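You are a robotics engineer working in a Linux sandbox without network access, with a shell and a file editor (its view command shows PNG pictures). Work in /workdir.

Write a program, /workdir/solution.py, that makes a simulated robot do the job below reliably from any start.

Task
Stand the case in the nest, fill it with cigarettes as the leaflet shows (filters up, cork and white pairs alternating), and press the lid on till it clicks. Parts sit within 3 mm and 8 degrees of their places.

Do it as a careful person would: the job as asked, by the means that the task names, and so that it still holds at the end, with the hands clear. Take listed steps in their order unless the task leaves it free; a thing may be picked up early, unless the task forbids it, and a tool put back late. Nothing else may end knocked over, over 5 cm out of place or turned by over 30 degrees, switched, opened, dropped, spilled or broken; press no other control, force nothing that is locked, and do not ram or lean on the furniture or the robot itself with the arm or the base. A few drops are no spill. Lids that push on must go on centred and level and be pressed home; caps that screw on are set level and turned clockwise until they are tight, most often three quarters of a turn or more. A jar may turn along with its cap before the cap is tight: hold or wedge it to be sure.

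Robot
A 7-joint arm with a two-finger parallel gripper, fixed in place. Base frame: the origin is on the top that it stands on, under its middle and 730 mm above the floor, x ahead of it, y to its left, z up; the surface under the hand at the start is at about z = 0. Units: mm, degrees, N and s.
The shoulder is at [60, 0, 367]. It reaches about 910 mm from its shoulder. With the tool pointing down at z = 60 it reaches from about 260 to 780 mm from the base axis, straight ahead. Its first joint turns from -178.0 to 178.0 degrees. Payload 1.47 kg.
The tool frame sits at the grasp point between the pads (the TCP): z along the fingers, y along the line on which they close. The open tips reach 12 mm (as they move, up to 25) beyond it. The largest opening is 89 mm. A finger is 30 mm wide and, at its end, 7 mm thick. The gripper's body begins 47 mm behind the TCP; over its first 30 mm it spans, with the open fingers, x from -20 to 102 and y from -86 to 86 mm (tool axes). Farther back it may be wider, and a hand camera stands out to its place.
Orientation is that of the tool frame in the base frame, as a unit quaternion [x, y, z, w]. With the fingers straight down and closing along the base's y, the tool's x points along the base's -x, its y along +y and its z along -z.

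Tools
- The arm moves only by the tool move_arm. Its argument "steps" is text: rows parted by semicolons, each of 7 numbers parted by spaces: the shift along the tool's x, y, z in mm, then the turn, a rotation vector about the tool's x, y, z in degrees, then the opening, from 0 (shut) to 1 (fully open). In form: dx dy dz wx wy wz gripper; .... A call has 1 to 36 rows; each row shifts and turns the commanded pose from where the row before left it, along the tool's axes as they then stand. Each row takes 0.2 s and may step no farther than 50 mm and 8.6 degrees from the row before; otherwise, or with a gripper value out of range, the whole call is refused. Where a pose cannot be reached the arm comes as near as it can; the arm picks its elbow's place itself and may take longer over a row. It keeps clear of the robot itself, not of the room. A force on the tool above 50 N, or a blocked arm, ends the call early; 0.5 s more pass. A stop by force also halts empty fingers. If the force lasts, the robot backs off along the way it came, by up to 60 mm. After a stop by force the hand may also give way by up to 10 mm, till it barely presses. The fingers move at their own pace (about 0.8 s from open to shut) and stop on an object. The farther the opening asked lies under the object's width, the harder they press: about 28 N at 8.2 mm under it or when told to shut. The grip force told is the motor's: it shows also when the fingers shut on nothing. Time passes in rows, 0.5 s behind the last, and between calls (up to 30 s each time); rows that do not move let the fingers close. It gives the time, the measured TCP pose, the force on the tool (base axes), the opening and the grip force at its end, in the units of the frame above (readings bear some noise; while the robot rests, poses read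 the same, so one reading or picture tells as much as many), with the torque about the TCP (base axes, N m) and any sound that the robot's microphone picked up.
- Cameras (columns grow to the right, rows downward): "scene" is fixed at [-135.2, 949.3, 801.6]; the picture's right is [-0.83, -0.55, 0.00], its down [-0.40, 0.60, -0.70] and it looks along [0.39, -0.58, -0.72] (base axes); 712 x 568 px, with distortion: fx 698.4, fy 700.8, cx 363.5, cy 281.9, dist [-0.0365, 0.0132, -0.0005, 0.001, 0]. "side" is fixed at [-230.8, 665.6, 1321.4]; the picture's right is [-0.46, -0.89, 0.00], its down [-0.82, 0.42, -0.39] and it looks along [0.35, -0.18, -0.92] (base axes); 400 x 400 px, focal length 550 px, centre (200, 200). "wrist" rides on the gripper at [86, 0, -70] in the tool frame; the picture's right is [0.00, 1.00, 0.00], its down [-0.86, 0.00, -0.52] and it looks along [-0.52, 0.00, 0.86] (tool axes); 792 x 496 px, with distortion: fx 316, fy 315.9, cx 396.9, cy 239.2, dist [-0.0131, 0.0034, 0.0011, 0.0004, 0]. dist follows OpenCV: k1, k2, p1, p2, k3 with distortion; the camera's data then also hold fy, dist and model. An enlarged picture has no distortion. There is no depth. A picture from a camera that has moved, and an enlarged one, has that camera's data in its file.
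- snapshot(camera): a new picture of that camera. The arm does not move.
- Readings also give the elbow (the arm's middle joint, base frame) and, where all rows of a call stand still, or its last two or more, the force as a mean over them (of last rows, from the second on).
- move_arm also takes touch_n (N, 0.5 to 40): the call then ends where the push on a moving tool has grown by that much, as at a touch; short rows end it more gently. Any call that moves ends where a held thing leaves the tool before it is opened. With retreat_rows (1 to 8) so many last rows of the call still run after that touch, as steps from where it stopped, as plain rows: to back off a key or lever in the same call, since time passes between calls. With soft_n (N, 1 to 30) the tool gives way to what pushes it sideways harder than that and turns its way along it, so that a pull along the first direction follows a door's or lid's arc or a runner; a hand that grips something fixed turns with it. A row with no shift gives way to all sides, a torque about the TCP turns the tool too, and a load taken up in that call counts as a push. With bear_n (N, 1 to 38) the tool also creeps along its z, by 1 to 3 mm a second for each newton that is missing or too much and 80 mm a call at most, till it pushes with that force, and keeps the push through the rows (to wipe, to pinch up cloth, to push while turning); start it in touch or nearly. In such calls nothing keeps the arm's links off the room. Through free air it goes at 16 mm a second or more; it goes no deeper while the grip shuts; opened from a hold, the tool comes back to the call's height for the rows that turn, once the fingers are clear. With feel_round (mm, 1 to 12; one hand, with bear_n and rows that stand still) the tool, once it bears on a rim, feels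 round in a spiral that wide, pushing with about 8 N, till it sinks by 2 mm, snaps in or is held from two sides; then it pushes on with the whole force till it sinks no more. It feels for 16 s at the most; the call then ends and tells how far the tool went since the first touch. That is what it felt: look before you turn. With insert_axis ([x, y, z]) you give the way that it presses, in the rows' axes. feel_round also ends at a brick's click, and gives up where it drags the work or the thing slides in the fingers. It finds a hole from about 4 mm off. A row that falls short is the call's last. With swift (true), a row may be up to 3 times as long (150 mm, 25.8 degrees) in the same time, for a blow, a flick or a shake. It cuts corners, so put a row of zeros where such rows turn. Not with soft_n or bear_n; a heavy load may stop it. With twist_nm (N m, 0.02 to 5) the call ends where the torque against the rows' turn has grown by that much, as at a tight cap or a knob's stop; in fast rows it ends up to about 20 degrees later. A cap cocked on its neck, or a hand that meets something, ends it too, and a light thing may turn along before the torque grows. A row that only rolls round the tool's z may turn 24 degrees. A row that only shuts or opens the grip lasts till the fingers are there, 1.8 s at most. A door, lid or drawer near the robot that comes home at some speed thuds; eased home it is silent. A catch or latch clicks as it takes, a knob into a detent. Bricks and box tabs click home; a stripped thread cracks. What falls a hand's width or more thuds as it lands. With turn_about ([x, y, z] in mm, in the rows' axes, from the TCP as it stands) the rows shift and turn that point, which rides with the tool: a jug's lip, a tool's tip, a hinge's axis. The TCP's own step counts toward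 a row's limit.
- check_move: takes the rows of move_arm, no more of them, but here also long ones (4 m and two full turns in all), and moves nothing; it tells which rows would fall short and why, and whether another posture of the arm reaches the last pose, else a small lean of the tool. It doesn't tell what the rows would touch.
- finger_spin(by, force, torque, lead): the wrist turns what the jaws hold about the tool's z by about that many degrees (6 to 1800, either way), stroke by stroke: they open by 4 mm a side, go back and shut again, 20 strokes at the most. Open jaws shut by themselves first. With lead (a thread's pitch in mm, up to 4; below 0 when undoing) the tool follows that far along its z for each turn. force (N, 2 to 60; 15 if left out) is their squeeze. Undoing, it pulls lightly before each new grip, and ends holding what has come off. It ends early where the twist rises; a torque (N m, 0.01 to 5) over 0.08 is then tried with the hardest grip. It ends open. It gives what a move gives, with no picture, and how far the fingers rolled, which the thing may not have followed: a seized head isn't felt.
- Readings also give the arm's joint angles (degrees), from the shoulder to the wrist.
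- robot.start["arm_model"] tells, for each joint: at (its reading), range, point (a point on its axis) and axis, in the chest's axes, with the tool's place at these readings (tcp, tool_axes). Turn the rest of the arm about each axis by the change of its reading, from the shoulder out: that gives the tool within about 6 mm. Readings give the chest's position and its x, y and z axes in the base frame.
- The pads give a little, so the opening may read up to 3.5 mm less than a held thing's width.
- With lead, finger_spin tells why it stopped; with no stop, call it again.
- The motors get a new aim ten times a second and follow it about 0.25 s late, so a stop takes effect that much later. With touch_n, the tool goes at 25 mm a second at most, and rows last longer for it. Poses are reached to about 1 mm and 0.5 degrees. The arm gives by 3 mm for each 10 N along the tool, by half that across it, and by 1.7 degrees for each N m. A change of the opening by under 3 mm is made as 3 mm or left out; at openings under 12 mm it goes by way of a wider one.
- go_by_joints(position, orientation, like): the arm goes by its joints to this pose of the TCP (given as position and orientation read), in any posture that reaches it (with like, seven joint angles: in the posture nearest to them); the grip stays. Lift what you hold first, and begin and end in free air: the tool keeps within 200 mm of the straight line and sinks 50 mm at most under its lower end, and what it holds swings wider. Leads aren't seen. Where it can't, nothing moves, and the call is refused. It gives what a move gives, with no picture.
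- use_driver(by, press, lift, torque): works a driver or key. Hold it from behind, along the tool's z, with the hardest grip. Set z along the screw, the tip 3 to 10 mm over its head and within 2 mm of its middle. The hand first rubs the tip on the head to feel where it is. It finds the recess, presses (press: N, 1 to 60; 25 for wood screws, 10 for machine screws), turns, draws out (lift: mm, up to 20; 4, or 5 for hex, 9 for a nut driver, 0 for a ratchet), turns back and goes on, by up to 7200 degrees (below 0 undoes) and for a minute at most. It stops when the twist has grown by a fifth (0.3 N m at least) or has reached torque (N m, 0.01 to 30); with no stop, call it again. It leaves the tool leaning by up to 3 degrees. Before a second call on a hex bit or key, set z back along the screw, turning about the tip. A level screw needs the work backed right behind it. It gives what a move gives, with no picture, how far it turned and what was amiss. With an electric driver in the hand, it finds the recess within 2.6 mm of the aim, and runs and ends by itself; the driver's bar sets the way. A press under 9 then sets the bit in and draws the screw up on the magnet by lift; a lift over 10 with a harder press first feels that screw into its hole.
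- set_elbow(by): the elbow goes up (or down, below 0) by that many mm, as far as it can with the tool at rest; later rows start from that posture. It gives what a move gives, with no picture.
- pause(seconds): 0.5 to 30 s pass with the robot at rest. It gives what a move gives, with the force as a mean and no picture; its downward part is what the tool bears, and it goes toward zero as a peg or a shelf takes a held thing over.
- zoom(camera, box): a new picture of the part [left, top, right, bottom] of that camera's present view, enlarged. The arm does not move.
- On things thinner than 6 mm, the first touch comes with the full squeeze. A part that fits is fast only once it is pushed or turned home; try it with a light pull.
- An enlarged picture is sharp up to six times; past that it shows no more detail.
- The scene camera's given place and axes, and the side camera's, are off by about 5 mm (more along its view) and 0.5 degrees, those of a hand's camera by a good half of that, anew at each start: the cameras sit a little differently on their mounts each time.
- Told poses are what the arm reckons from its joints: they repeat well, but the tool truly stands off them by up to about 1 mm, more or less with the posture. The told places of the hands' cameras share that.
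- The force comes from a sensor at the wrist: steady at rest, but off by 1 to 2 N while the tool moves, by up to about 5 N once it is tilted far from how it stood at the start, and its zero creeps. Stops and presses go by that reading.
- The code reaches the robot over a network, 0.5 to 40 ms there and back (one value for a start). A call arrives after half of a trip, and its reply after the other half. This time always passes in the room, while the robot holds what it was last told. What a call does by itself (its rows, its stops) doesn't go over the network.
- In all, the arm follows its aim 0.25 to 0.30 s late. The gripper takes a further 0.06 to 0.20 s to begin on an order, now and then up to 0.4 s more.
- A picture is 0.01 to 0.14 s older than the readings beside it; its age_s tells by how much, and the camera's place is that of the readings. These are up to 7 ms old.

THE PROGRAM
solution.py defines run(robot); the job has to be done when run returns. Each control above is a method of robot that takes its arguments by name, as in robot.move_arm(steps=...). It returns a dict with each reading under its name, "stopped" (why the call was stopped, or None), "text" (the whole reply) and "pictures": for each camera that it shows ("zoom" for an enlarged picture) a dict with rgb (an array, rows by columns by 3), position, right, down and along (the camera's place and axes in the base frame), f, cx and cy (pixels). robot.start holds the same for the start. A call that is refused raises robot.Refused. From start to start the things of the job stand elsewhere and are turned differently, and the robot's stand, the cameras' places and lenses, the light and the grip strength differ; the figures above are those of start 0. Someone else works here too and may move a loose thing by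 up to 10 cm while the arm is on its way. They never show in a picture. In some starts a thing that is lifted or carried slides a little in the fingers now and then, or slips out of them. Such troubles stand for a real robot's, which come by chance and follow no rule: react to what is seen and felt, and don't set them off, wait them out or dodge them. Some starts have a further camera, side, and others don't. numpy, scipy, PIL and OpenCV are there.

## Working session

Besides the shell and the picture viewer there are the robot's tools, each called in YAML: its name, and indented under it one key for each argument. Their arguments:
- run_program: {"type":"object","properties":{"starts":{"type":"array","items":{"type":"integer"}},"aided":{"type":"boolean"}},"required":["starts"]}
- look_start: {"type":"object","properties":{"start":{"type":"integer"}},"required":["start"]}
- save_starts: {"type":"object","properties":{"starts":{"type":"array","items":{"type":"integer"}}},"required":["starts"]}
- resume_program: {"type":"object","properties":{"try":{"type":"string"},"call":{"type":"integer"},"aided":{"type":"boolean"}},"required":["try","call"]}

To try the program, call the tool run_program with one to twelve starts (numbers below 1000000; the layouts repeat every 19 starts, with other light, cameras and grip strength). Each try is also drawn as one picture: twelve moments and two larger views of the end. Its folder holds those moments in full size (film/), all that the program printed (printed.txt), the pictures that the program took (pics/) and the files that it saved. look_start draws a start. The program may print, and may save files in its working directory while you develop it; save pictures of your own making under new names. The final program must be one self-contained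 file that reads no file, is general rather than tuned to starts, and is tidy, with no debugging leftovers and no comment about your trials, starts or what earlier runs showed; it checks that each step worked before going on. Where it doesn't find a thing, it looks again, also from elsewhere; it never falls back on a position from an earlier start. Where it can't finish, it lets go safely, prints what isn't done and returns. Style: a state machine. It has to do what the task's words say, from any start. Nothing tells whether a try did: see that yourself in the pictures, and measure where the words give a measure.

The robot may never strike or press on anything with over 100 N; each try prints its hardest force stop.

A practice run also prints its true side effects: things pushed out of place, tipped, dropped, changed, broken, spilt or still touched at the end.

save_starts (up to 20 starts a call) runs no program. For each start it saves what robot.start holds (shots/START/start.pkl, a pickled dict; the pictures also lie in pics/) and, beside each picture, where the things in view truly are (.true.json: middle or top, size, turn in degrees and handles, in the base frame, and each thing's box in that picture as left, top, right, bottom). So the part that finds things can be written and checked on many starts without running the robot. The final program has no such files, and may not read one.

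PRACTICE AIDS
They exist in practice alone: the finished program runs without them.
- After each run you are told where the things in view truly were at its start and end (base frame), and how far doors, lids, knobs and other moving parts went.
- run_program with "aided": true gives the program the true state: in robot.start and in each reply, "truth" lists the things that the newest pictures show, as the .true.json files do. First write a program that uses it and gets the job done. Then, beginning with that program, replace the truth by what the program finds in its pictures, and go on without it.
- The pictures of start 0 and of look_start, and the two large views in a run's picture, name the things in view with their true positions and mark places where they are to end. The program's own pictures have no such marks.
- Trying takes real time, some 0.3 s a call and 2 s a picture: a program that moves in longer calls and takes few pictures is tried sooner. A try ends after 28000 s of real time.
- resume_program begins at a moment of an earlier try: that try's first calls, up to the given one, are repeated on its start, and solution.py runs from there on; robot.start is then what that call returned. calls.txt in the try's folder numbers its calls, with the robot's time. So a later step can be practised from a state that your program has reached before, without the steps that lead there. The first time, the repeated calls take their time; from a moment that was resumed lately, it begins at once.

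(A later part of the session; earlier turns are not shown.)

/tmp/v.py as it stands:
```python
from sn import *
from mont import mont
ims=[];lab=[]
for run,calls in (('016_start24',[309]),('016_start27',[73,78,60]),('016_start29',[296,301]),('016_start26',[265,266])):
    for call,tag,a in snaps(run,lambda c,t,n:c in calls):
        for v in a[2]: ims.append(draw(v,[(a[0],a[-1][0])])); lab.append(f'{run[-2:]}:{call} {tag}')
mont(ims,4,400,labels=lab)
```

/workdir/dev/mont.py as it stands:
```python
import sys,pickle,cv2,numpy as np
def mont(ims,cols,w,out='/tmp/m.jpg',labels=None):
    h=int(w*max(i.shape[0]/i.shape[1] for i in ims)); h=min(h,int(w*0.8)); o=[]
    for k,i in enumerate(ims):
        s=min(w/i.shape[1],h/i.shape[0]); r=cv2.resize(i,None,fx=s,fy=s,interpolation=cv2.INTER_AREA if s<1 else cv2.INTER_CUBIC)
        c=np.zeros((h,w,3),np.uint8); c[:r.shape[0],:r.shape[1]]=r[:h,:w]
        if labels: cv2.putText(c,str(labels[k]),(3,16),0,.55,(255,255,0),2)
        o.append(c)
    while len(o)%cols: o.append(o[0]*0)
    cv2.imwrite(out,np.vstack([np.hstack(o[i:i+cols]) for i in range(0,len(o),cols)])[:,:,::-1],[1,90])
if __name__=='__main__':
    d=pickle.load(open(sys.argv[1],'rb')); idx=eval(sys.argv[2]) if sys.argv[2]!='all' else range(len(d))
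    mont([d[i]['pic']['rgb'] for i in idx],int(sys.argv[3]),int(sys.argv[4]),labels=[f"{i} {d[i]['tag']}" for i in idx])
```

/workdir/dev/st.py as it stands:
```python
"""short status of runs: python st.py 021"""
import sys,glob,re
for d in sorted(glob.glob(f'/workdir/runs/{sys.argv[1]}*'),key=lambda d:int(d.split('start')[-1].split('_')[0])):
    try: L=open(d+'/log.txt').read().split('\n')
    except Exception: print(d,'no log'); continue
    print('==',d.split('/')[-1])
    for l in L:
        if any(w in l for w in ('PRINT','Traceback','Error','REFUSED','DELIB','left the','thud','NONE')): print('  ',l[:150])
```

run_program:
  starts: [46,47,48,49,50,51,52,53]
  aided: true

```text
start 46: the program ran to its end; ended at 598 s after 339 calls; force stops 0; side effects: none; picture: runs/021_start46/film.png
truly, at the start (base frame, mm): packing nest middle [483.0, 139.0, 18.0], turned -62.0 degrees; cigarette case middle [485.0, -108.0, 18.0], turned 72.0 degrees; cork-tipped cigarette middle [673.0, 349.0, 61.0], turned 44.0 degrees; cork-tipped cigarette middle [633.0, 310.0, 61.0], turned 44.0 degrees; cork-tipped cigarette middle [593.0, 272.0, 61.0], turned 44.0 degrees; cork-tipped cigarette middle [728.0, 291.0, 61.0], turned 44.0 degrees; cork-tipped cigarette middle [689.0, 253.0, 61.0], turned 44.0 degrees; cork-tipped cigarette middle [649.0, 215.0, 61.0], turned 44.0 degrees; white-tipped cigarette middle [406.0, -37.0, 61.0], turned 48.0 degrees; white-tipped cigarette middle [372.0, -74.0, 61.0], turned 48.0 degrees; white-tipped cigarette middle [339.0, -111.0, 61.0], turned 48.0 degrees; white-tipped cigarette middle [305.0, -148.0, 61.0], turned 48.0 degrees; case lid middle [392.0, 30.0, 27.0], turned -102.0 degrees
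truly, at the end (base frame, mm): packing nest middle [483.0, 139.0, 18.0], turned -62.0 degrees; cigarette case middle [483.0, 140.0, 50.0], turned 118.0 degrees; cork-tipped cigarette middle [466.0, 159.0, 68.0], turned 40.0 degrees; cork-tipped cigarette middle [477.0, 137.0, 68.0], turned 27.0 degrees; cork-tipped cigarette middle [489.0, 114.0, 68.0], turned 29.0 degrees; cork-tipped cigarette middle [477.0, 165.0, 68.0], turned 43.0 degrees; cork-tipped cigarette middle [488.0, 143.0, 68.0], turned 28.0 degrees; cork-tipped cigarette middle [500.0, 120.0, 68.0], turned 44.0 degrees; white-tipped cigarette middle [482.0, 154.0, 68.0], turned 72.0 degrees; white-tipped cigarette middle [471.0, 148.0, 68.0], turned 73.0 degrees; white-tipped cigarette middle [494.0, 131.0, 68.0], turned 88.0 degrees; white-tipped cigarette middle [483.0, 125.0, 68.0], turned 85.0 degrees; case lid middle [483.0, 140.0, 98.0], turned 118.0 degrees; case leaflet middle [734.0, -43.0, 133.0], turned -135.0 degrees; white tip stand middle [326.0, -66.0, 23.0], turned -132.0 degrees; cork tip stand middle [661.0, 282.0, 23.0], turned -136.0 degrees
Done: the case is filled and shut.
calls 340 cpu 96 mem 266

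start 47: the program ran to its end; ended at 558 s after 334 calls; force stops 0; side effects: none; picture: runs/021_start47/film.png
truly, at the start (base frame, mm): packing nest middle [517.0, 99.0, 18.0], turned 31.0 degrees; cigarette case middle [241.0, -16.0, 43.0], turned 106.0 degrees; cork-tipped cigarette middle [675.0, 357.0, 61.0], turned 45.0 degrees; cork-tipped cigarette middle [636.0, 318.0, 61.0], turned 45.0 degrees; cork-tipped cigarette middle [597.0, 279.0, 61.0], turned 45.0 degrees; cork-tipped cigarette middle [732.0, 301.0, 61.0], turned 45.0 degrees; cork-tipped cigarette middle [693.0, 262.0, 61.0], turned 45.0 degrees; cork-tipped cigarette middle [654.0, 223.0, 61.0], turned 45.0 degrees; white-tipped cigarette middle [422.0, -28.0, 61.0], turned 47.0 degrees; white-tipped cigarette middle [388.0, -65.0, 61.0], turned 47.0 degrees; white-tipped cigarette middle [354.0, -101.0, 61.0], turned 47.0 degrees; white-tipped cigarette middle [321.0, -138.0, 61.0], turned 47.0 degrees; case lid middle [365.0, 46.0, 29.0], turned 50.0 degrees; white tip stand middle [342.0, -56.0, 23.0], turned -133.0 degrees; case leaflet middle [710.0, -40.0, 133.0], turned -138.0 degrees; cork tip stand middle [665.0, 290.0, 23.0], turned -135.0 degrees
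truly, at the end (base frame, mm): packing nest middle [517.0, 99.0, 18.0], turned 31.0 degrees; cigarette case middle [517.0, 99.0, 50.0], turned 31.0 degrees; cork-tipped cigarette middle [492.0, 90.0, 68.0], turned 30.0 degrees; cork-tipped cigarette middle [514.0, 103.0, 68.0], turned 30.0 degrees; cork-tipped cigarette middle [535.0, 116.0, 68.0], turned 29.0 degrees; cork-tipped cigarette middle [500.0, 80.0, 68.0], turned -5.0 degrees; cork-tipped cigarette middle [521.0, 93.0, 68.0], turned 44.0 degrees; cork-tipped cigarette middle [541.0, 106.0, 68.0], turned 47.0 degrees; white-tipped cigarette middle [510.0, 87.0, 68.0], turned 46.0 degrees; white-tipped cigarette middle [504.0, 98.0, 68.0], turned 61.0 degrees; white-tipped cigarette middle [531.0, 100.0, 68.0], turned 60.0 degrees; white-tipped cigarette middle [525.0, 110.0, 68.0], turned 73.0 degrees; case lid middle [517.0, 99.0, 98.0], turned 31.0 degrees; case leaflet middle [710.0, -40.0, 133.0], turned -138.0 degrees; white tip stand middle [342.0, -56.0, 23.0], turned -133.0 degrees; cork tip stand middle [665.0, 290.0, 23.0], turned -135.0 degrees
fetch: the white cigarette cannot be taken
Done: the case is filled and shut.
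calls 335 cpu 101 mem 254

start 48: the program ran to its end; ended at 987 s after 567 calls; force stops 0; side effects: none; picture: runs/021_start48/film.png
truly, at the start (base frame, mm): packing nest middle [521.0, 146.0, 18.0], turned 45.0 degrees; cigarette case middle [432.0, -18.0, 36.0], turned 47.0 degrees; cork-tipped cigarette middle [658.0, 394.0, 61.0], turned 38.0 degrees; cork-tipped cigarette middle [614.0, 360.0, 61.0], turned 38.0 degrees; cork-tipped cigarette middle [571.0, 327.0, 61.0], turned 38.0 degrees; cork-tipped cigarette middle [707.0, 331.0, 61.0], turned 38.0 degrees; cork-tipped cigarette middle [663.0, 297.0, 61.0], turned 38.0 degrees; cork-tipped cigarette middle [620.0, 263.0, 61.0], turned 38.0 degrees; white-tipped cigarette middle [406.0, 45.0, 61.0], turned 41.0 degrees; white-tipped cigarette middle [369.0, 12.0, 61.0], turned 41.0 degrees; white-tipped cigarette middle [331.0, -21.0, 61.0], turned 41.0 degrees; white-tipped cigarette middle [294.0, -54.0, 61.0], turned 41.0 degrees; case lid middle [314.0, 141.0, 26.0], turned 130.0 degrees; case leaflet middle [671.0, -9.0, 133.0], turned -135.0 degrees; white tip stand middle [324.0, 25.0, 23.0], turned -139.0 degrees; filter flannel middle [228.0, -231.0, 20.0], its own corners [[216.0, -227.0, 1.0], [112.0, -239.0, 10.0], [132.0, -261.0, 41.0], [358.0, -275.0, 1.0]], 26% lying open
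truly, at the end (base frame, mm): packing nest middle [521.0, 146.0, 18.0], turned 45.0 degrees; cigarette case middle [522.0, 146.0, 50.0], turned 45.0 degrees; cork-tipped cigarette middle [500.0, 132.0, 68.0], turned 15.0 degrees; cork-tipped cigarette middle [518.0, 151.0, 68.0], turned 15.0 degrees; cork-tipped cigarette middle [535.0, 168.0, 68.0], turned 15.0 degrees; cork-tipped cigarette middle [509.0, 124.0, 68.0], turned 30.0 degrees; cork-tipped cigarette middle [526.0, 142.0, 68.0], turned 32.0 degrees; cork-tipped cigarette middle [544.0, 160.0, 68.0], turned 31.0 degrees; white-tipped cigarette middle [526.0, 159.0, 68.0], turned 79.0 degrees; case lid middle [522.0, 146.0, 98.0], turned -135.0 degrees; case leaflet middle [671.0, -9.0, 133.0], turned -135.0 degrees; cork tip stand middle [639.0, 329.0, 23.0], turned -142.0 degrees; white tip stand middle [324.0, 25.0, 23.0], turned -139.0 degrees
deliver: the case is not where it was seen
recover: the case is not to be found
recover: the case is not to be found
seat_case: the case is not to be found
seat_case: the case is not to be found
seat_case: the case is not to be found
seat_case: the case is not to be found
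Done: the case is filled and shut.
calls 568 cpu 226 mem 267

start 49: the program ran to its end; ended at 439 s after 247 calls; force stops 0; side effects: none; picture: runs/021_start49/film.png
truly, at the start (base frame, mm): packing nest middle [508.0, 178.0, 18.0], turned -48.0 degrees; cigarette case middle [326.0, 78.0, 47.0], turned -148.0 degrees; cork-tipped cigarette middle [665.0, 420.0, 61.0], turned 47.0 degrees; cork-tipped cigarette middle [628.0, 379.0, 61.0], turned 47.0 degrees; cork-tipped cigarette middle [591.0, 339.0, 61.0], turned 47.0 degrees; cork-tipped cigarette middle [724.0, 365.0, 61.0], turned 47.0 degrees; cork-tipped cigarette middle [687.0, 325.0, 61.0], turned 47.0 degrees; cork-tipped cigarette middle [650.0, 285.0, 61.0], turned 47.0 degrees; white-tipped cigarette middle [404.0, 46.0, 61.0], turned 48.0 degrees; white-tipped cigarette middle [371.0, 9.0, 61.0], turned 48.0 degrees; white-tipped cigarette middle [337.0, -28.0, 61.0], turned 48.0 degrees; white-tipped cigarette middle [304.0, -65.0, 61.0], turned 48.0 degrees; case lid middle [398.0, -70.0, 24.0], turned 13.0 degrees; cork tip stand middle [658.0, 352.0, 23.0], turned -133.0 degrees; case leaflet middle [731.0, 37.0, 133.0], turned -136.0 degrees; white tip stand middle [324.0, 17.0, 23.0], turned -132.0 degrees
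truly, at the end (base frame, mm): packing nest middle [508.0, 178.0, 18.0], turned -48.0 degrees; cigarette case middle [508.0, 178.0, 50.0], turned 132.0 degrees; cork-tipped cigarette middle [520.0, 154.0, 68.0], turned 27.0 degrees; cork-tipped cigarette middle [504.0, 174.0, 68.0], turned 44.0 degrees; cork-tipped cigarette middle [487.0, 192.0, 68.0], turned 41.0 degrees; cork-tipped cigarette middle [530.0, 163.0, 68.0], turned 42.0 degrees; cork-tipped cigarette middle [513.0, 181.0, 68.0], turned 45.0 degrees; cork-tipped cigarette middle [496.0, 200.0, 68.0], turned 55.0 degrees; white-tipped cigarette middle [404.0, 46.0, 61.0], turned 48.0 degrees; white-tipped cigarette middle [371.0, 9.0, 61.0], turned 48.0 degrees; white-tipped cigarette middle [439.0, 62.0, 4.0], turned -132.0 degrees; white-tipped cigarette middle [495.0, 183.0, 68.0], turned 88.0 degrees; case lid middle [398.0, -70.0, 24.0], turned 13.0 degrees; white tip stand middle [324.0, 17.0, 23.0], turned -132.0 degrees; case leaflet middle [731.0, 37.0, 133.0], turned -136.0 degrees
deliver: the thing slipped out of the fingers
fetch: the white cigarette cannot be taken
fetch: the white cigarette cannot be taken
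fetch: the white cigarette cannot be taken
fetch: the white cigarette cannot be taken
fetch: the white cigarette cannot be taken
fetch: the white cigarette cannot be taken
fetch: the white cigarette cannot be taken
Not done: 3 of the cells have no cigarette of their kind; the lid has not clicked home
calls 248 cpu 97 mem 250

start 50: the program ran to its end; ended at 473 s after 291 calls; force stops 0; side effects: none; picture: runs/021_start50/film.png
truly, at the start (base frame, mm): packing nest middle [468.0, -265.0, 18.0], turned 59.0 degrees; cigarette case middle [168.0, -358.0, 18.0], turned -35.0 degrees; cork-tipped cigarette middle [780.0, -175.0, 61.0], turned 0.0 degrees; cork-tipped cigarette middle [725.0, -175.0, 61.0], turned 0.0 degrees; cork-tipped cigarette middle [670.0, -175.0, 61.0], turned 0.0 degrees; cork-tipped cigarette middle [780.0, -255.0, 61.0], turned 0.0 degrees; cork-tipped cigarette middle [725.0, -255.0, 61.0], turned 0.0 degrees; cork-tipped cigarette middle [670.0, -255.0, 61.0], turned 0.0 degrees; white-tipped cigarette middle [320.0, -255.0, 61.0], turned -2.0 degrees; white-tipped cigarette middle [270.0, -253.0, 61.0], turned -2.0 degrees; white-tipped cigarette middle [220.0, -252.0, 61.0], turned -2.0 degrees; white-tipped cigarette middle [170.0, -250.0, 61.0], turned -2.0 degrees; case lid middle [310.0, -316.0, 24.0], turned 165.0 degrees; white tip stand middle [246.0, -213.0, 23.0], turned 178.0 degrees; filter flannel middle [-3.0, -325.0, 20.0], its own corners [[-8.0, -313.0, 1.0], [-90.0, -248.0, 10.0], [-91.0, -278.0, 41.0], [59.0, -448.0, 1.0]], 26% lying open; case leaflet middle [512.0, -499.0, 133.0], turned 177.0 degrees
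truly, at the end (base frame, mm): packing nest middle [468.0, -265.0, 18.0], turned 59.0 degrees; cigarette case middle [469.0, -264.0, 50.0], turned -121.0 degrees; cork-tipped cigarette middle [450.0, -283.0, 68.0], turned -16.0 degrees; cork-tipped cigarette middle [464.0, -262.0, 68.0], turned -16.0 degrees; cork-tipped cigarette middle [476.0, -240.0, 68.0], turned -15.0 degrees; cork-tipped cigarette middle [462.0, -289.0, 68.0], turned -16.0 degrees; cork-tipped cigarette middle [474.0, -268.0, 68.0], turned -16.0 degrees; cork-tipped cigarette middle [487.0, -246.0, 68.0], turned -17.0 degrees; white-tipped cigarette middle [467.0, -279.0, 68.0], turned 11.0 degrees; white-tipped cigarette middle [457.0, -271.0, 68.0], turned 12.0 degrees; white-tipped cigarette middle [480.0, -257.0, 68.0], turned 34.0 degrees; white-tipped cigarette middle [470.0, -250.0, 68.0], turned 32.0 degrees; case lid middle [469.0, -264.0, 98.0], turned 59.0 degrees; case leaflet middle [512.0, -499.0, 133.0], turned 177.0 degrees; white tip stand middle [246.0, -212.0, 23.0], turned 178.0 degrees; cork tip stand middle [725.0, -215.0, 23.0], turned 180.0 degrees
Done: the case is filled and shut.
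calls 292 cpu 82 mem 252

start 51: the program ran to its end; ended at 452 s after 288 calls; force stops 0; side effects: none; picture: runs/021_start51/film.png
truly, at the start (base frame, mm): packing nest middle [227.0, 472.0, 18.0], turned 25.0 degrees; cigarette case middle [378.0, 184.0, 43.0], turned -12.0 degrees; cork-tipped cigarette middle [225.0, 730.0, 61.0], turned 90.0 degrees; cork-tipped cigarette middle [225.0, 675.0, 61.0], turned 90.0 degrees; cork-tipped cigarette middle [225.0, 620.0, 61.0], turned 90.0 degrees; cork-tipped cigarette middle [305.0, 730.0, 61.0], turned 90.0 degrees; cork-tipped cigarette middle [305.0, 675.0, 61.0], turned 90.0 degrees; cork-tipped cigarette middle [305.0, 620.0, 61.0], turned 90.0 degrees; white-tipped cigarette middle [301.0, 263.0, 61.0], turned 98.0 degrees; white-tipped cigarette middle [308.0, 214.0, 61.0], turned 98.0 degrees; white-tipped cigarette middle [316.0, 164.0, 61.0], turned 98.0 degrees; white-tipped cigarette middle [323.0, 115.0, 61.0], turned 98.0 degrees; case lid middle [378.0, 281.0, 23.0], turned -156.0 degrees; cork tip stand middle [265.0, 675.0, 23.0], turned -90.0 degrees; white tip stand middle [272.0, 183.0, 23.0], turned -82.0 degrees
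truly, at the end (base frame, mm): packing nest middle [227.0, 472.0, 18.0], turned 25.0 degrees; cigarette case middle [228.0, 473.0, 50.0], turned 25.0 degrees; cork-tipped cigarette middle [208.0, 457.0, 68.0], turned 85.0 degrees; cork-tipped cigarette middle [202.0, 468.0, 68.0], turned 84.0 degrees; white-tipped cigarette middle [220.0, 461.0, 68.0], turned 132.0 degrees; white-tipped cigarette middle [236.0, 483.0, 68.0], turned 132.0 degrees; white-tipped cigarette middle [241.0, 472.0, 68.0], turned 146.0 degrees; case lid middle [228.0, 473.0, 98.0], turned -154.0 degrees; cork tip stand middle [265.0, 675.0, 23.0], turned -90.0 degrees; case leaflet middle [533.0, 523.0, 133.0], turned -91.0 degrees; white tip stand middle [272.0, 183.0, 23.0], turned -82.0 degrees
Done: the case is filled and shut.
calls 289 cpu 80 mem 252

start 52: the program ran to its end; ended at 481 s after 309 calls; force stops 0; side effects: none; picture: runs/021_start52/film.png
truly, at the start (base frame, mm): packing nest middle [315.0, 408.0, 18.0], turned 54.0 degrees; cigarette case middle [372.0, 188.0, 43.0], turned 161.0 degrees; cork-tipped cigarette middle [225.0, 730.0, 61.0], turned 90.0 degrees; cork-tipped cigarette middle [225.0, 675.0, 61.0], turned 90.0 degrees; cork-tipped cigarette middle [225.0, 620.0, 61.0], turned 90.0 degrees; cork-tipped cigarette middle [305.0, 730.0, 61.0], turned 90.0 degrees; cork-tipped cigarette middle [305.0, 675.0, 61.0], turned 90.0 degrees; cork-tipped cigarette middle [305.0, 620.0, 61.0], turned 90.0 degrees; white-tipped cigarette middle [305.0, 275.0, 61.0], turned 90.0 degrees; white-tipped cigarette middle [305.0, 225.0, 61.0], turned 90.0 degrees; white-tipped cigarette middle [305.0, 175.0, 61.0], turned 90.0 degrees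; white-tipped cigarette middle [305.0, 125.0, 61.0], turned 90.0 degrees; case lid middle [240.0, 252.0, 29.0], turned 149.0 degrees; white tip stand middle [265.0, 200.0, 23.0], turned -90.0 degrees; case leaflet middle [559.0, 463.0, 133.0], turned -92.0 degrees; cork tip stand middle [265.0, 675.0, 23.0], turned -90.0 degrees
truly, at the end (base frame, mm): packing nest middle [315.0, 408.0, 18.0], turned 54.0 degrees; cigarette case middle [316.0, 408.0, 50.0], turned -126.0 degrees; white-tipped cigarette middle [329.0, 414.0, 68.0], turned 127.0 degrees; white-tipped cigarette middle [304.0, 402.0, 68.0], turned 155.0 degrees; white-tipped cigarette middle [314.0, 394.0, 68.0], turned 147.0 degrees; case lid middle [316.0, 408.0, 98.0], turned 54.0 degrees; case leaflet middle [559.0, 463.0, 133.0], turned -92.0 degrees; white tip stand middle [265.0, 200.0, 23.0], turned -90.0 degrees; cork tip stand middle [265.0, 675.0, 23.0], turned -90.0 degrees
Done: the case is filled and shut.
calls 310 cpu 85 mem 254

start 53: the program ran to its end; ended at 483 s after 305 calls; force stops 0; side effects: none; picture: runs/021_start53/film.png
truly, at the start (base frame, mm): packing nest middle [256.0, 391.0, 18.0], turned -74.0 degrees; cigarette case middle [167.0, 690.0, 36.0], turned 79.0 degrees; cork-tipped cigarette middle [333.0, 127.0, 61.0], turned -88.0 degrees; cork-tipped cigarette middle [331.0, 182.0, 61.0], turned -88.0 degrees; cork-tipped cigarette middle [329.0, 237.0, 61.0], turned -88.0 degrees; cork-tipped cigarette middle [253.0, 125.0, 61.0], turned -88.0 degrees; cork-tipped cigarette middle [251.0, 180.0, 61.0], turned -88.0 degrees; cork-tipped cigarette middle [249.0, 235.0, 61.0], turned -88.0 degrees; white-tipped cigarette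 middle [245.0, 575.0, 61.0], turned -90.0 degrees; white-tipped cigarette middle [245.0, 625.0, 61.0], turned -90.0 degrees; white-tipped cigarette middle [245.0, 675.0, 61.0], turned -90.0 degrees; white-tipped cigarette middle [245.0, 725.0, 61.0], turned -90.0 degrees; case lid middle [306.0, 719.0, 29.0], turned 155.0 degrees; case leaflet middle [-7.0, 446.0, 133.0], turned 88.0 degrees
truly, at the end (base frame, mm): packing nest middle [256.0, 391.0, 18.0], turned -74.0 degrees; cigarette case middle [256.0, 391.0, 50.0], turned -74.0 degrees; cork-tipped cigarette middle [261.0, 393.0, 68.0], turned -59.0 degrees; cork-tipped cigarette middle [242.0, 412.0, 68.0], turned -58.0 degrees; cork-tipped cigarette middle [254.0, 417.0, 68.0], turned -73.0 degrees; cork-tipped cigarette middle [256.0, 364.0, 68.0], turned -59.0 degrees; cork-tipped cigarette middle [269.0, 368.0, 68.0], turned -75.0 degrees; cork-tipped cigarette middle [249.0, 389.0, 68.0], turned -74.0 degrees; white-tipped cigarette middle [253.0, 376.0, 68.0], turned -89.0 degrees; white-tipped cigarette middle [266.0, 380.0, 68.0], turned -104.0 degrees; white-tipped cigarette middle [246.0, 401.0, 68.0], turned -103.0 degrees; white-tipped cigarette middle [258.0, 404.0, 68.0], turned -103.0 degrees; case lid middle [256.0, 391.0, 98.0], turned 107.0 degrees; case leaflet middle [-7.0, 446.0, 133.0], turned 88.0 degrees; cork tip stand middle [291.0, 181.0, 23.0], turned 92.0 degrees; white tip stand middle [285.0, 650.0, 23.0], turned 90.0 degrees
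Done: the case is filled and shut.
calls 306 cpu 84 mem 253
```

```bash
cd /workdir/dev; python st.py 021 | cut -c1-140; grep -n -B3 -A6 "cannot be taken" ../runs/021_start47/log.txt | cut -c1-170
```

```text
== 021_start46
   [46] choose case 2 NONE 0.4s
   [46] choose case 36 NONE 0.3s
   [63] choose case 2 NONE 0.6s
   [287] choose lid 2 NONE 1.6s
   [339] PRINT Done: the case is filled and shut.
== 021_start47
   [266] choose white cigarette 24 NONE 1.8s
   [266] choose white cigarette 108 NONE 1.8s
   [266] choose white cigarette 36 NONE 1.0s
   [266] choose white cigarette 108 NONE 1.8s
   [266] choose white cigarette 36 NONE 1.0s
   [266] PRINT fetch: the white cigarette cannot be taken
   [334] PRINT Done: the case is filled and shut.
== 021_start48
   [269] PRINT deliver: the case is not where it was seen
   [304] PRINT recover: the case is not to be found
   [339] PRINT recover: the case is not to be found
   [395] PRINT seat_case: the case is not to be found
   [434] PRINT seat_case: the case is not to be found
   [480] PRINT seat_case: the case is not to be found
   [524] PRINT seat_case: the case is not to be found
   [567] PRINT Done: the case is filled and shut.
== 021_start49
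   [200]   REPLY move_arm stopped in row 14: the held thing left the tool [505.8, 191.5, 252.5] | thud [0.4, -0.2, -0.2] 4.7
   [201] PRINT deliver: the thing slipped out of the fingers
   [215] choose white cigarette 24 NONE 0.5s
   [215] choose white cigarette 96 NONE 0.5s
   [215] choose white cigarette 36 NONE 0.6s
   [215] choose white cigarette 96 NONE 0.5s
   [215] choose white cigarette 36 NONE 0.6s
   [215] PRINT fetch: the white cigarette cannot be taken
   [220] choose white cigarette 24 NONE 0.5s
   [220] choose white cigarette 96 NONE 0.5s
   [220] choose white cigarette 36 NONE 0.6s
   [220] choose white cigarette 96 NONE 0.5s
   [220] choose white cigarette 36 NONE 0.6s
   [220] PRINT fetch: the white cigarette cannot be taken
   [225] choose white cigarette 24 NONE 0.5s
   [225] choose white cigarette 96 NONE 0.5s
   [225] choose white cigarette 36 NONE 0.5s
   [225] choose white cigarette 96 NONE 0.5s
   [225] choose white cigarette 36 NONE 0.5s
   [225] PRINT fetch: the white cigarette cannot be taken
   [230] choose white cigarette 24 NONE 0.4s
   [230] choose white cigarette 96 NONE 0.5s
   [230] choose white cigarette 36 NONE 0.6s
   [230] choose white cigarette 96 NONE 0.5s
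   [230] choose white cigarette 36 NONE 0.6s
   [230] PRINT fetch: the white cigarette cannot be taken
   [235] choose white cigarette 24 NONE 0.5s
   [235] choose white cigarette 96 NONE 0.5s
   [235] choose white cigarette 36 NONE 0.5s
   [235] choose white cigarette 96 NONE 0.5s
   [235] choose white cigarette 36 NONE 0.6s
   [235] PRINT fetch: the white cigarette cannot be taken
   [240] choose white cigarette 24 NONE 0.5s
   [240] choose white cigarette 96 NONE 0.5s
   [240] choose white cigarette 36 NONE 0.5s
   [240] choose white cigarette 96 NONE 0.5s
   [240] choose white cigarette 36 NONE 0.5s
   [240] PRINT fetch: the white cigarette cannot be taken
   [245] choose white cigarette 24 NONE 0.5s
   [245] choose white cigarette 96 NONE 0.6s
   [245] choose white cigarette 36 NONE 0.6s
   [245] choose white cigarette 96 NONE 0.6s
   [245] choose white cigarette 36 NONE 0.6s
   [245] PRINT fetch: the white cigarette cannot be taken
   [247] PRINT Not done: 3 of the cells have no cigarette of their kind; the lid has not clicked home
== 021_start50
   [52] REFUSED go_by_joints it found no way there; nothing moved
   [291] PRINT Done: the case is filled and shut.
== 021_start51
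   [288] PRINT Done: the case is filled and shut.
== 021_start52
   [258] choose lid 2 NONE 1.2s
   [258] choose lid 36 NONE 0.9s
   [309] PRINT Done: the case is filled and shut.
== 021_start53
   [254] choose lid 2 NONE 0.2s
   [254] choose lid 36 NONE 0.0s
   [305] PRINT Done: the case is filled and shut.
156-[266] choose white cigarette 36 NONE 1.0s
157-[266] choose white cigarette 108 NONE 1.8s
158-[266] choose white cigarette 36 NONE 1.0s
159:[266] PRINT fetch: the white cigarette cannot be taken
160-[268] untwist [-26.4   1.3  39.6 126.4  -1.9  52.8  13.9]
161-[271] untwist [ 13.    4.5   0.9 131.3  -0.3  44.2  59.6]
162-[273] idstick white cigarette [502.1  98.1  68.9] tilt 1.2 moved [ 1.1 -0.2  1.7] 1.6deg q0.92 m0.64 err [-0.9  0.1  0.9] tilt 0
163-[273] idstick white cigarette [502.2  98.   69.7] tilt 1.1 moved [-0.3  0.6 -0.9] 6.6deg q0.95 m0.63 err [-0.8 -0.   1.7] tilt 0
164-[273] idstick white cigarette [499.8  80.7  69.5] tilt 2.3 moved [-9.1 -5.8 -1.2] 7.4deg q0.62 m1.00 err [ -3.2 -17.3   1.5] tilt 0
165-[273] idstick white cigarette [509.7  97.1  68.9] tilt 90.4 moved [-0.5 -0.  -0.1] 1.1deg q0.18 m0.46 err [ 6.7 -0.9  0.9] tilt 0
```

```bash
cd /workdir/dev; grep -n -B7 -A32 "PRINT deliver: the case is not" ../runs/021_start48/log.txt | cut -c1-170; echo; grep -n -B3 -A14 "slipped" ../runs/021_start49/log.txt | cut -c1-170
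```

```text
143-[263]   scene case q0.55
144-[263]   held(1) lid [521.8 145.4 178.7] tilt 1.2 moved [0.5 0.3 0.2] 1.5deg q0.85 m0.86 err [-0.2  0.4  1.7] tilt 0
145-[265]   target case [513.1 149.7  50.1] tilt 0.0 moved [-4.7  2.2 -0.4] 0.0deg q0.85 m0.00 err [-7.9  4.7  0.1] tilt 0
146-[266]   scene case q0.55
147-[266]   held(2) lid [518.  147.5 181.2] tilt 0.2 moved [-0.1 -0.   2.7] 0.2deg q0.59 m0.82 err [0.  0.5 4.2] tilt 1
148-[268]   target case [508.5 151.6  49.8] tilt 0.0 moved [-4.6  1.9 -0.4] 0.3deg q0.64 m0.00 err [-12.5   6.6  -0.2] tilt 0
149-[269]   scene case q0.50
150:[269] PRINT deliver: the case is not where it was seen
151-[274] identify case [526.6 145.2  20.6] tilt 90.0 moved [ 13.5  -4.5 -29.5] 118.9deg q0.42 m0.23 err [  5.6   0.2 -29.4] tilt 0
152-[278] identify nest [520.8 145.9  17.9] tilt 0.0 moved [-0.1 -0.  -0.2] 0.2deg q0.80 m0.89 err [-0.2 -0.1 -0.1] tilt 0
153-[283] suggest case [548. 171.  22.] 2.6s err [ 27.2  26.4 -27.9] tilt 0
154-[287] identify case [549.4 190.   41.2] tilt 175.7 moved [ 1.2 18.6 19.2] 99.5deg q0.60 m0.31 err [28.4 45.  -8.8] tilt 0
155-[300] suggest case [266. 668.  35.] 6.3s err [-254.7  522.8  -15.4] tilt 0
156-[304] identify case [319.  679.5  39.8] tilt 166.5 moved [52.7 11.7  5.2] 70.4deg q0.22 m-0.49 err [-202.   534.5  -10.2] tilt 0
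157-[304] PRINT recover: the case is not to be found
158-[309] identify case [521.  145.   50.2] tilt 0.3 moved [ 8.1 -4.8  0.4] 0.5deg q0.77 m0.11 err [ 0.  -0.   0.2] tilt 0
159-[313] identify nest [520.7 145.8  17.9] tilt 0.0 moved [-0.1 -0.1 -0.1] 0.1deg q0.76 m0.91 err [-0.3 -0.2 -0.1] tilt 0
160-[318] suggest case [549. 171.  23.] 2.4s err [ 27.9  26.5 -27. ] tilt 0
161-[322] identify case [549.7 189.5  41.3] tilt 175.5 moved [ 0.9 18.  18.3] 101.1deg q0.58 m0.32 err [28.7 44.5 -8.7] tilt 0
162-[335] suggest case [ 251. -203.   47.] 6.7s err [-270.  -347.5   -3.2] tilt 0
163-[339] identify case [ 263.5 -235.1   43.3] tilt 87.9 moved [ 12.5 -32.5  -3.4] 96.5deg q0.28 m-0.13 err [-257.5 -380.1   -6.7] tilt 0
164-[339] PRINT recover: the case is not to be found
165-[343]   held(1) lid [310.1 399.7  61.5] tilt 0.1 moved [ 0.4 -0.6 -2.4] 0.1deg q0.83 m0.85 err [ 0.1 -0.3  1.5] tilt 1
166-[345]   REPLY move_arm stopped in row 14: touch [318.9, 384.4, 40.4] | None [0.4, -0.6, 0.1] 70.0
167-[346] lowered lid [309.8 399.5   2.1] [ 0.4 -0.5  0.2]
168-[352] identify case [528.4 158.6  42.6] tilt 85.7 moved [15.6  8.9 -7.2] 86.1deg q0.49 m-0.08 err [ 7.4 13.6 -7.4] tilt 0
169-[352] identify lid [536.1 165.3  45.1] tilt 83.4 moved [-0.6 -1.9  3.4] 4.9deg q0.57 m-0.04 err [ 226.1 -234.7   21.1] tilt 0
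170-[356] identify nest [521.1 145.6  17.9] tilt 0.0 moved [ 0.5 -0.2  0.1] 0.1deg q0.85 m0.88 err [ 0.1 -0.4 -0.1] tilt 0
171-[361] suggest case [550. 172.  22.] [307. 398.  37.] 2.7s err [ 28.6  26.8 -28.5] tilt 0
172-[365] identify case [545.  170.2  18.5] tilt 89.3 moved [-4.5 -1.5 -3. ] 5.4deg q0.51 m0.37 err [ 24.   25.2 -31.5] tilt 0
173-[365] identify lid [538.  163.1  18.9] tilt 91.0 moved [-15.5 -15.6   0.5] 179.6deg q0.41 m0.40 err [ 228.  -236.9   -5.1] tilt 0
174-[368] untwist [ 53.8  13.    2.4 128.7  -1.1  38.4 -79.8]
175-[370] identify case [309.9 400.9  34.6] tilt 176.6 moved [ 2.5  2.5 -1.9] 90.4deg q0.45 m0.21 err [-211.1  255.9  -15.4] tilt 0
176-[370] identify lid [309.9 399.9  26. ] tilt 0.0 moved [ -0.3  -0.3 -20.7] 176.6deg q0.81 m0.48 err [-0.1 -0.1  2. ] tilt 0
177-[383] suggest case [545. 171.  26.] [116. 695.  30.] [290. 759.  41.] 7.0s err [ 24.   26.2 -24.4] tilt 0
178-[387] identify case [550.4 169.6  23. ] tilt 88.9 moved [ 5.4 -1.6 -2.7] 12.5deg q0.37 m0.30 err [ 29.4  24.6 -27. ] tilt 0
179-[391] identify case [140.  818.1  48.2] tilt 90.0 moved [ 23.7 122.7  18.3] 137.4deg q0.00 m0.38 err [-381.   673.1   -1.8] tilt 0
180-[395] identify case [312.9 780.9  36. ] tilt 89.6 moved [22.7 21.9 -4.7] 122.0deg q0.25 m-0.12 err [-208.1  635.9  -14. ] tilt 0
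181-[395] PRINT seat_case: the case is not to be found
182-[400] identify case [538.3 165.9  39.6] tilt 92.1 moved [ 25.   16.4 -10.3] 92.2deg q0.46 m0.16 err [ 17.3  20.9 -10.4] tilt 0

104-[196] racked white cigarette [336.2 -27.9  61. ] tilt 0.0 moved [-0.4 -1.3 -0. ] 0.0deg q0.98 m0.18 err [-0.8  0.1 -0. ] tilt 0
105-[198] grip True 8.1
106-[200]   REPLY move_arm stopped in row 14: the held thing left the tool [505.8, 191.5, 252.5] | thud [0.4, -0.2, -0.2] 4.7
107:[201] PRINT deliver: the thing slipped out of the fingers
108-[206] idstick white cigarette [506.1 191.4  48.5] tilt 0.7 moved [ 0.9  0.  -1.5] 6.8deg q0.79 m0.55 err [ 11.1   8.4 -19.5] tilt 0
109-[206] idstick white cigarette [512.6 180.1  70.1] tilt 2.7 moved [ 0.7 15.8  0.6] 3.3deg q0.64 m1.00 err [17.6 -2.9  2.1] tilt 0
110-[206] idstick white cigarette [513.6 181.3  69.6] tilt 2.4 moved [  9.  -10.2   0.1] 3.3deg q0.60 m1.00 err [18.6 -1.7  1.6] tilt 0
111-[206] idstick white cigarette [511.7 188.   44.6] tilt 150.1 moved [-0.1 -0.6 -0.4] 6.2deg q0.53 m1.00 err [ 16.7   5.  -23.4] tilt 0
112-[211] suggest white cigarette [439.  63.   6.] [441.  85.  36.] [470.  63.  43.] [443. 102.  59.] 4.2s err [-0.2  0.5  2. ] tilt 90
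113-[215] idstick white cigarette [438.5  61.5   4. ] tilt 90.0 moved [-0.3 -1.1 -2. ] 177.0deg q0.71 m0.99 err [-0.5 -0.5  0. ] tilt 90
114-[215] idstick white cigarette [438.5  61.5   4. ] tilt 90.0 moved [-0.4 -0.7 -0.1] 179.5deg q0.80 m0.99 err [-0.5 -0.5  0. ] tilt 90
115-[215] choose white cigarette 24 NONE 0.5s
116-[215] choose white cigarette 96 NONE 0.5s
117-[215] choose white cigarette 36 NONE 0.6s
118-[215] choose white cigarette 96 NONE 0.5s
119-[215] choose white cigarette 36 NONE 0.6s
120-[215] PRINT fetch: the white cigarette cannot be taken
121-[220] idstick white cigarette [438.7  61.4   4. ] tilt 90.0 moved [ 0.1 -0.1  0. ] 0.0deg q0.90 m0.89 err [-0.3 -0.6  0. ] tilt 90
```

```bash
cd /workdir/dev; grep -n -B14 "\[266\] choose white cigarette 24" ../runs/021_start47/log.txt | cut -c1-170; cat v.py | head -20; python v.py 021_start48 '[262,263,265,266,268,269,272,274,307,309,350,352]' '' 4 480
```

```text
140-[245] choose white cigarette 24 w8/24 skew 0 lean 0/0 head -12/0 to [502.5  97.1  61.9] 0.1s
141-[247] racked white cigarette [386.6 -64.8  61. ] tilt 0.0 moved [-0.   1.1  0. ] 0.0deg q0.98 m0.37 err [-1.4  0.2  0. ] tilt 0
142-[249] grip True 7.9
143-[253]   target case [516.9  97.9  52.6] tilt 0.0 moved [ 0.4 -0.  -0.3] 0.0deg q0.65 m0.48 err [-0.1 -1.1  2.6] tilt 0
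144-[254]   scene case q0.83
145-[254]   held(2) white cigarette [504.8  97.1 188.2] tilt 0.2 moved [ 2.3 -0.2  3.4] 0.0deg q0.74 m0.48 err [0.8 0.1 3.2] tilt 0
146-[256]   target case [516.9  98.5  52.6] tilt 0.0 moved [-0.   0.5  0. ] 0.1deg q0.65 m0.53 err [-0.1 -0.5  2.6] tilt 0
147-[257]   scene case q0.82
148-[257]   held(2) white cigarette [502.9  97.4 184.4] tilt 0.7 moved [0.2 0.  0.4] 0.6deg q0.84 m0.53 err [ 0.9 -0.6  3.4] tilt 0
149-[260]   target case [516.6  98.3  52.6] tilt 0.0 moved [-0.3 -0.2  0. ] 0.0deg q0.69 m0.48 err [-0.4 -0.7  2.6] tilt 0
150-[261]   scene case q0.82
151-[261]   held(2) white cigarette [502.2  97.6 146.5] tilt 0.1 moved [-0.7 -0.2 -0.4] 0.1deg q0.80 m0.52 err [ 0.2 -0.4  3.5] tilt 0
152-[263] lowered white cigarette [503.3  97.5  48.2] [ 0.3  0.5 -0.2]
153-[266] incell white cigarette [500.9  98.2  67.2] tilt 1.2 moved [-1.6  0.8 -3.4] 1.2deg q0.87 m0.63 err [-2.1  0.2 -0.8] tilt 0
154:[266] choose white cigarette 24 NONE 1.8s
"""python v.py RUN 'calls' tagprefix : draw prior (green) and fit (red)"""
import sys
from sn import *
from mont import mont
run,calls,pre=sys.argv[1],eval(sys.argv[2]),sys.argv[3]
ims=[];lab=[]
for call,tag,a in snaps(run,lambda c,t,n:c in calls and t.startswith(pre)):
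    sh,prior,views,fit=a[0],a[1],a[2],a[-1]
    for v in views:
        im=draw(v,[(sh,fit[0])])
        own,_=sh.outline(carry(inverse(prior),v.frame[:3,3]),False)
        for p in v.project(carry(prior,own)):
            if abs(p).max()<3000: cv2.circle(im,tuple(int(c*16) for c in p),14,(0,255,0),-1,16,4)
        ims.append(im); lab.append(f'{call} {tag} q{fit[1]:.2f}')
mont(ims,int(sys.argv[4]) if len(sys.argv)>4 else 2,int(sys.argv[5]) if len(sys.argv)>5 else 700,labels=lab)
```

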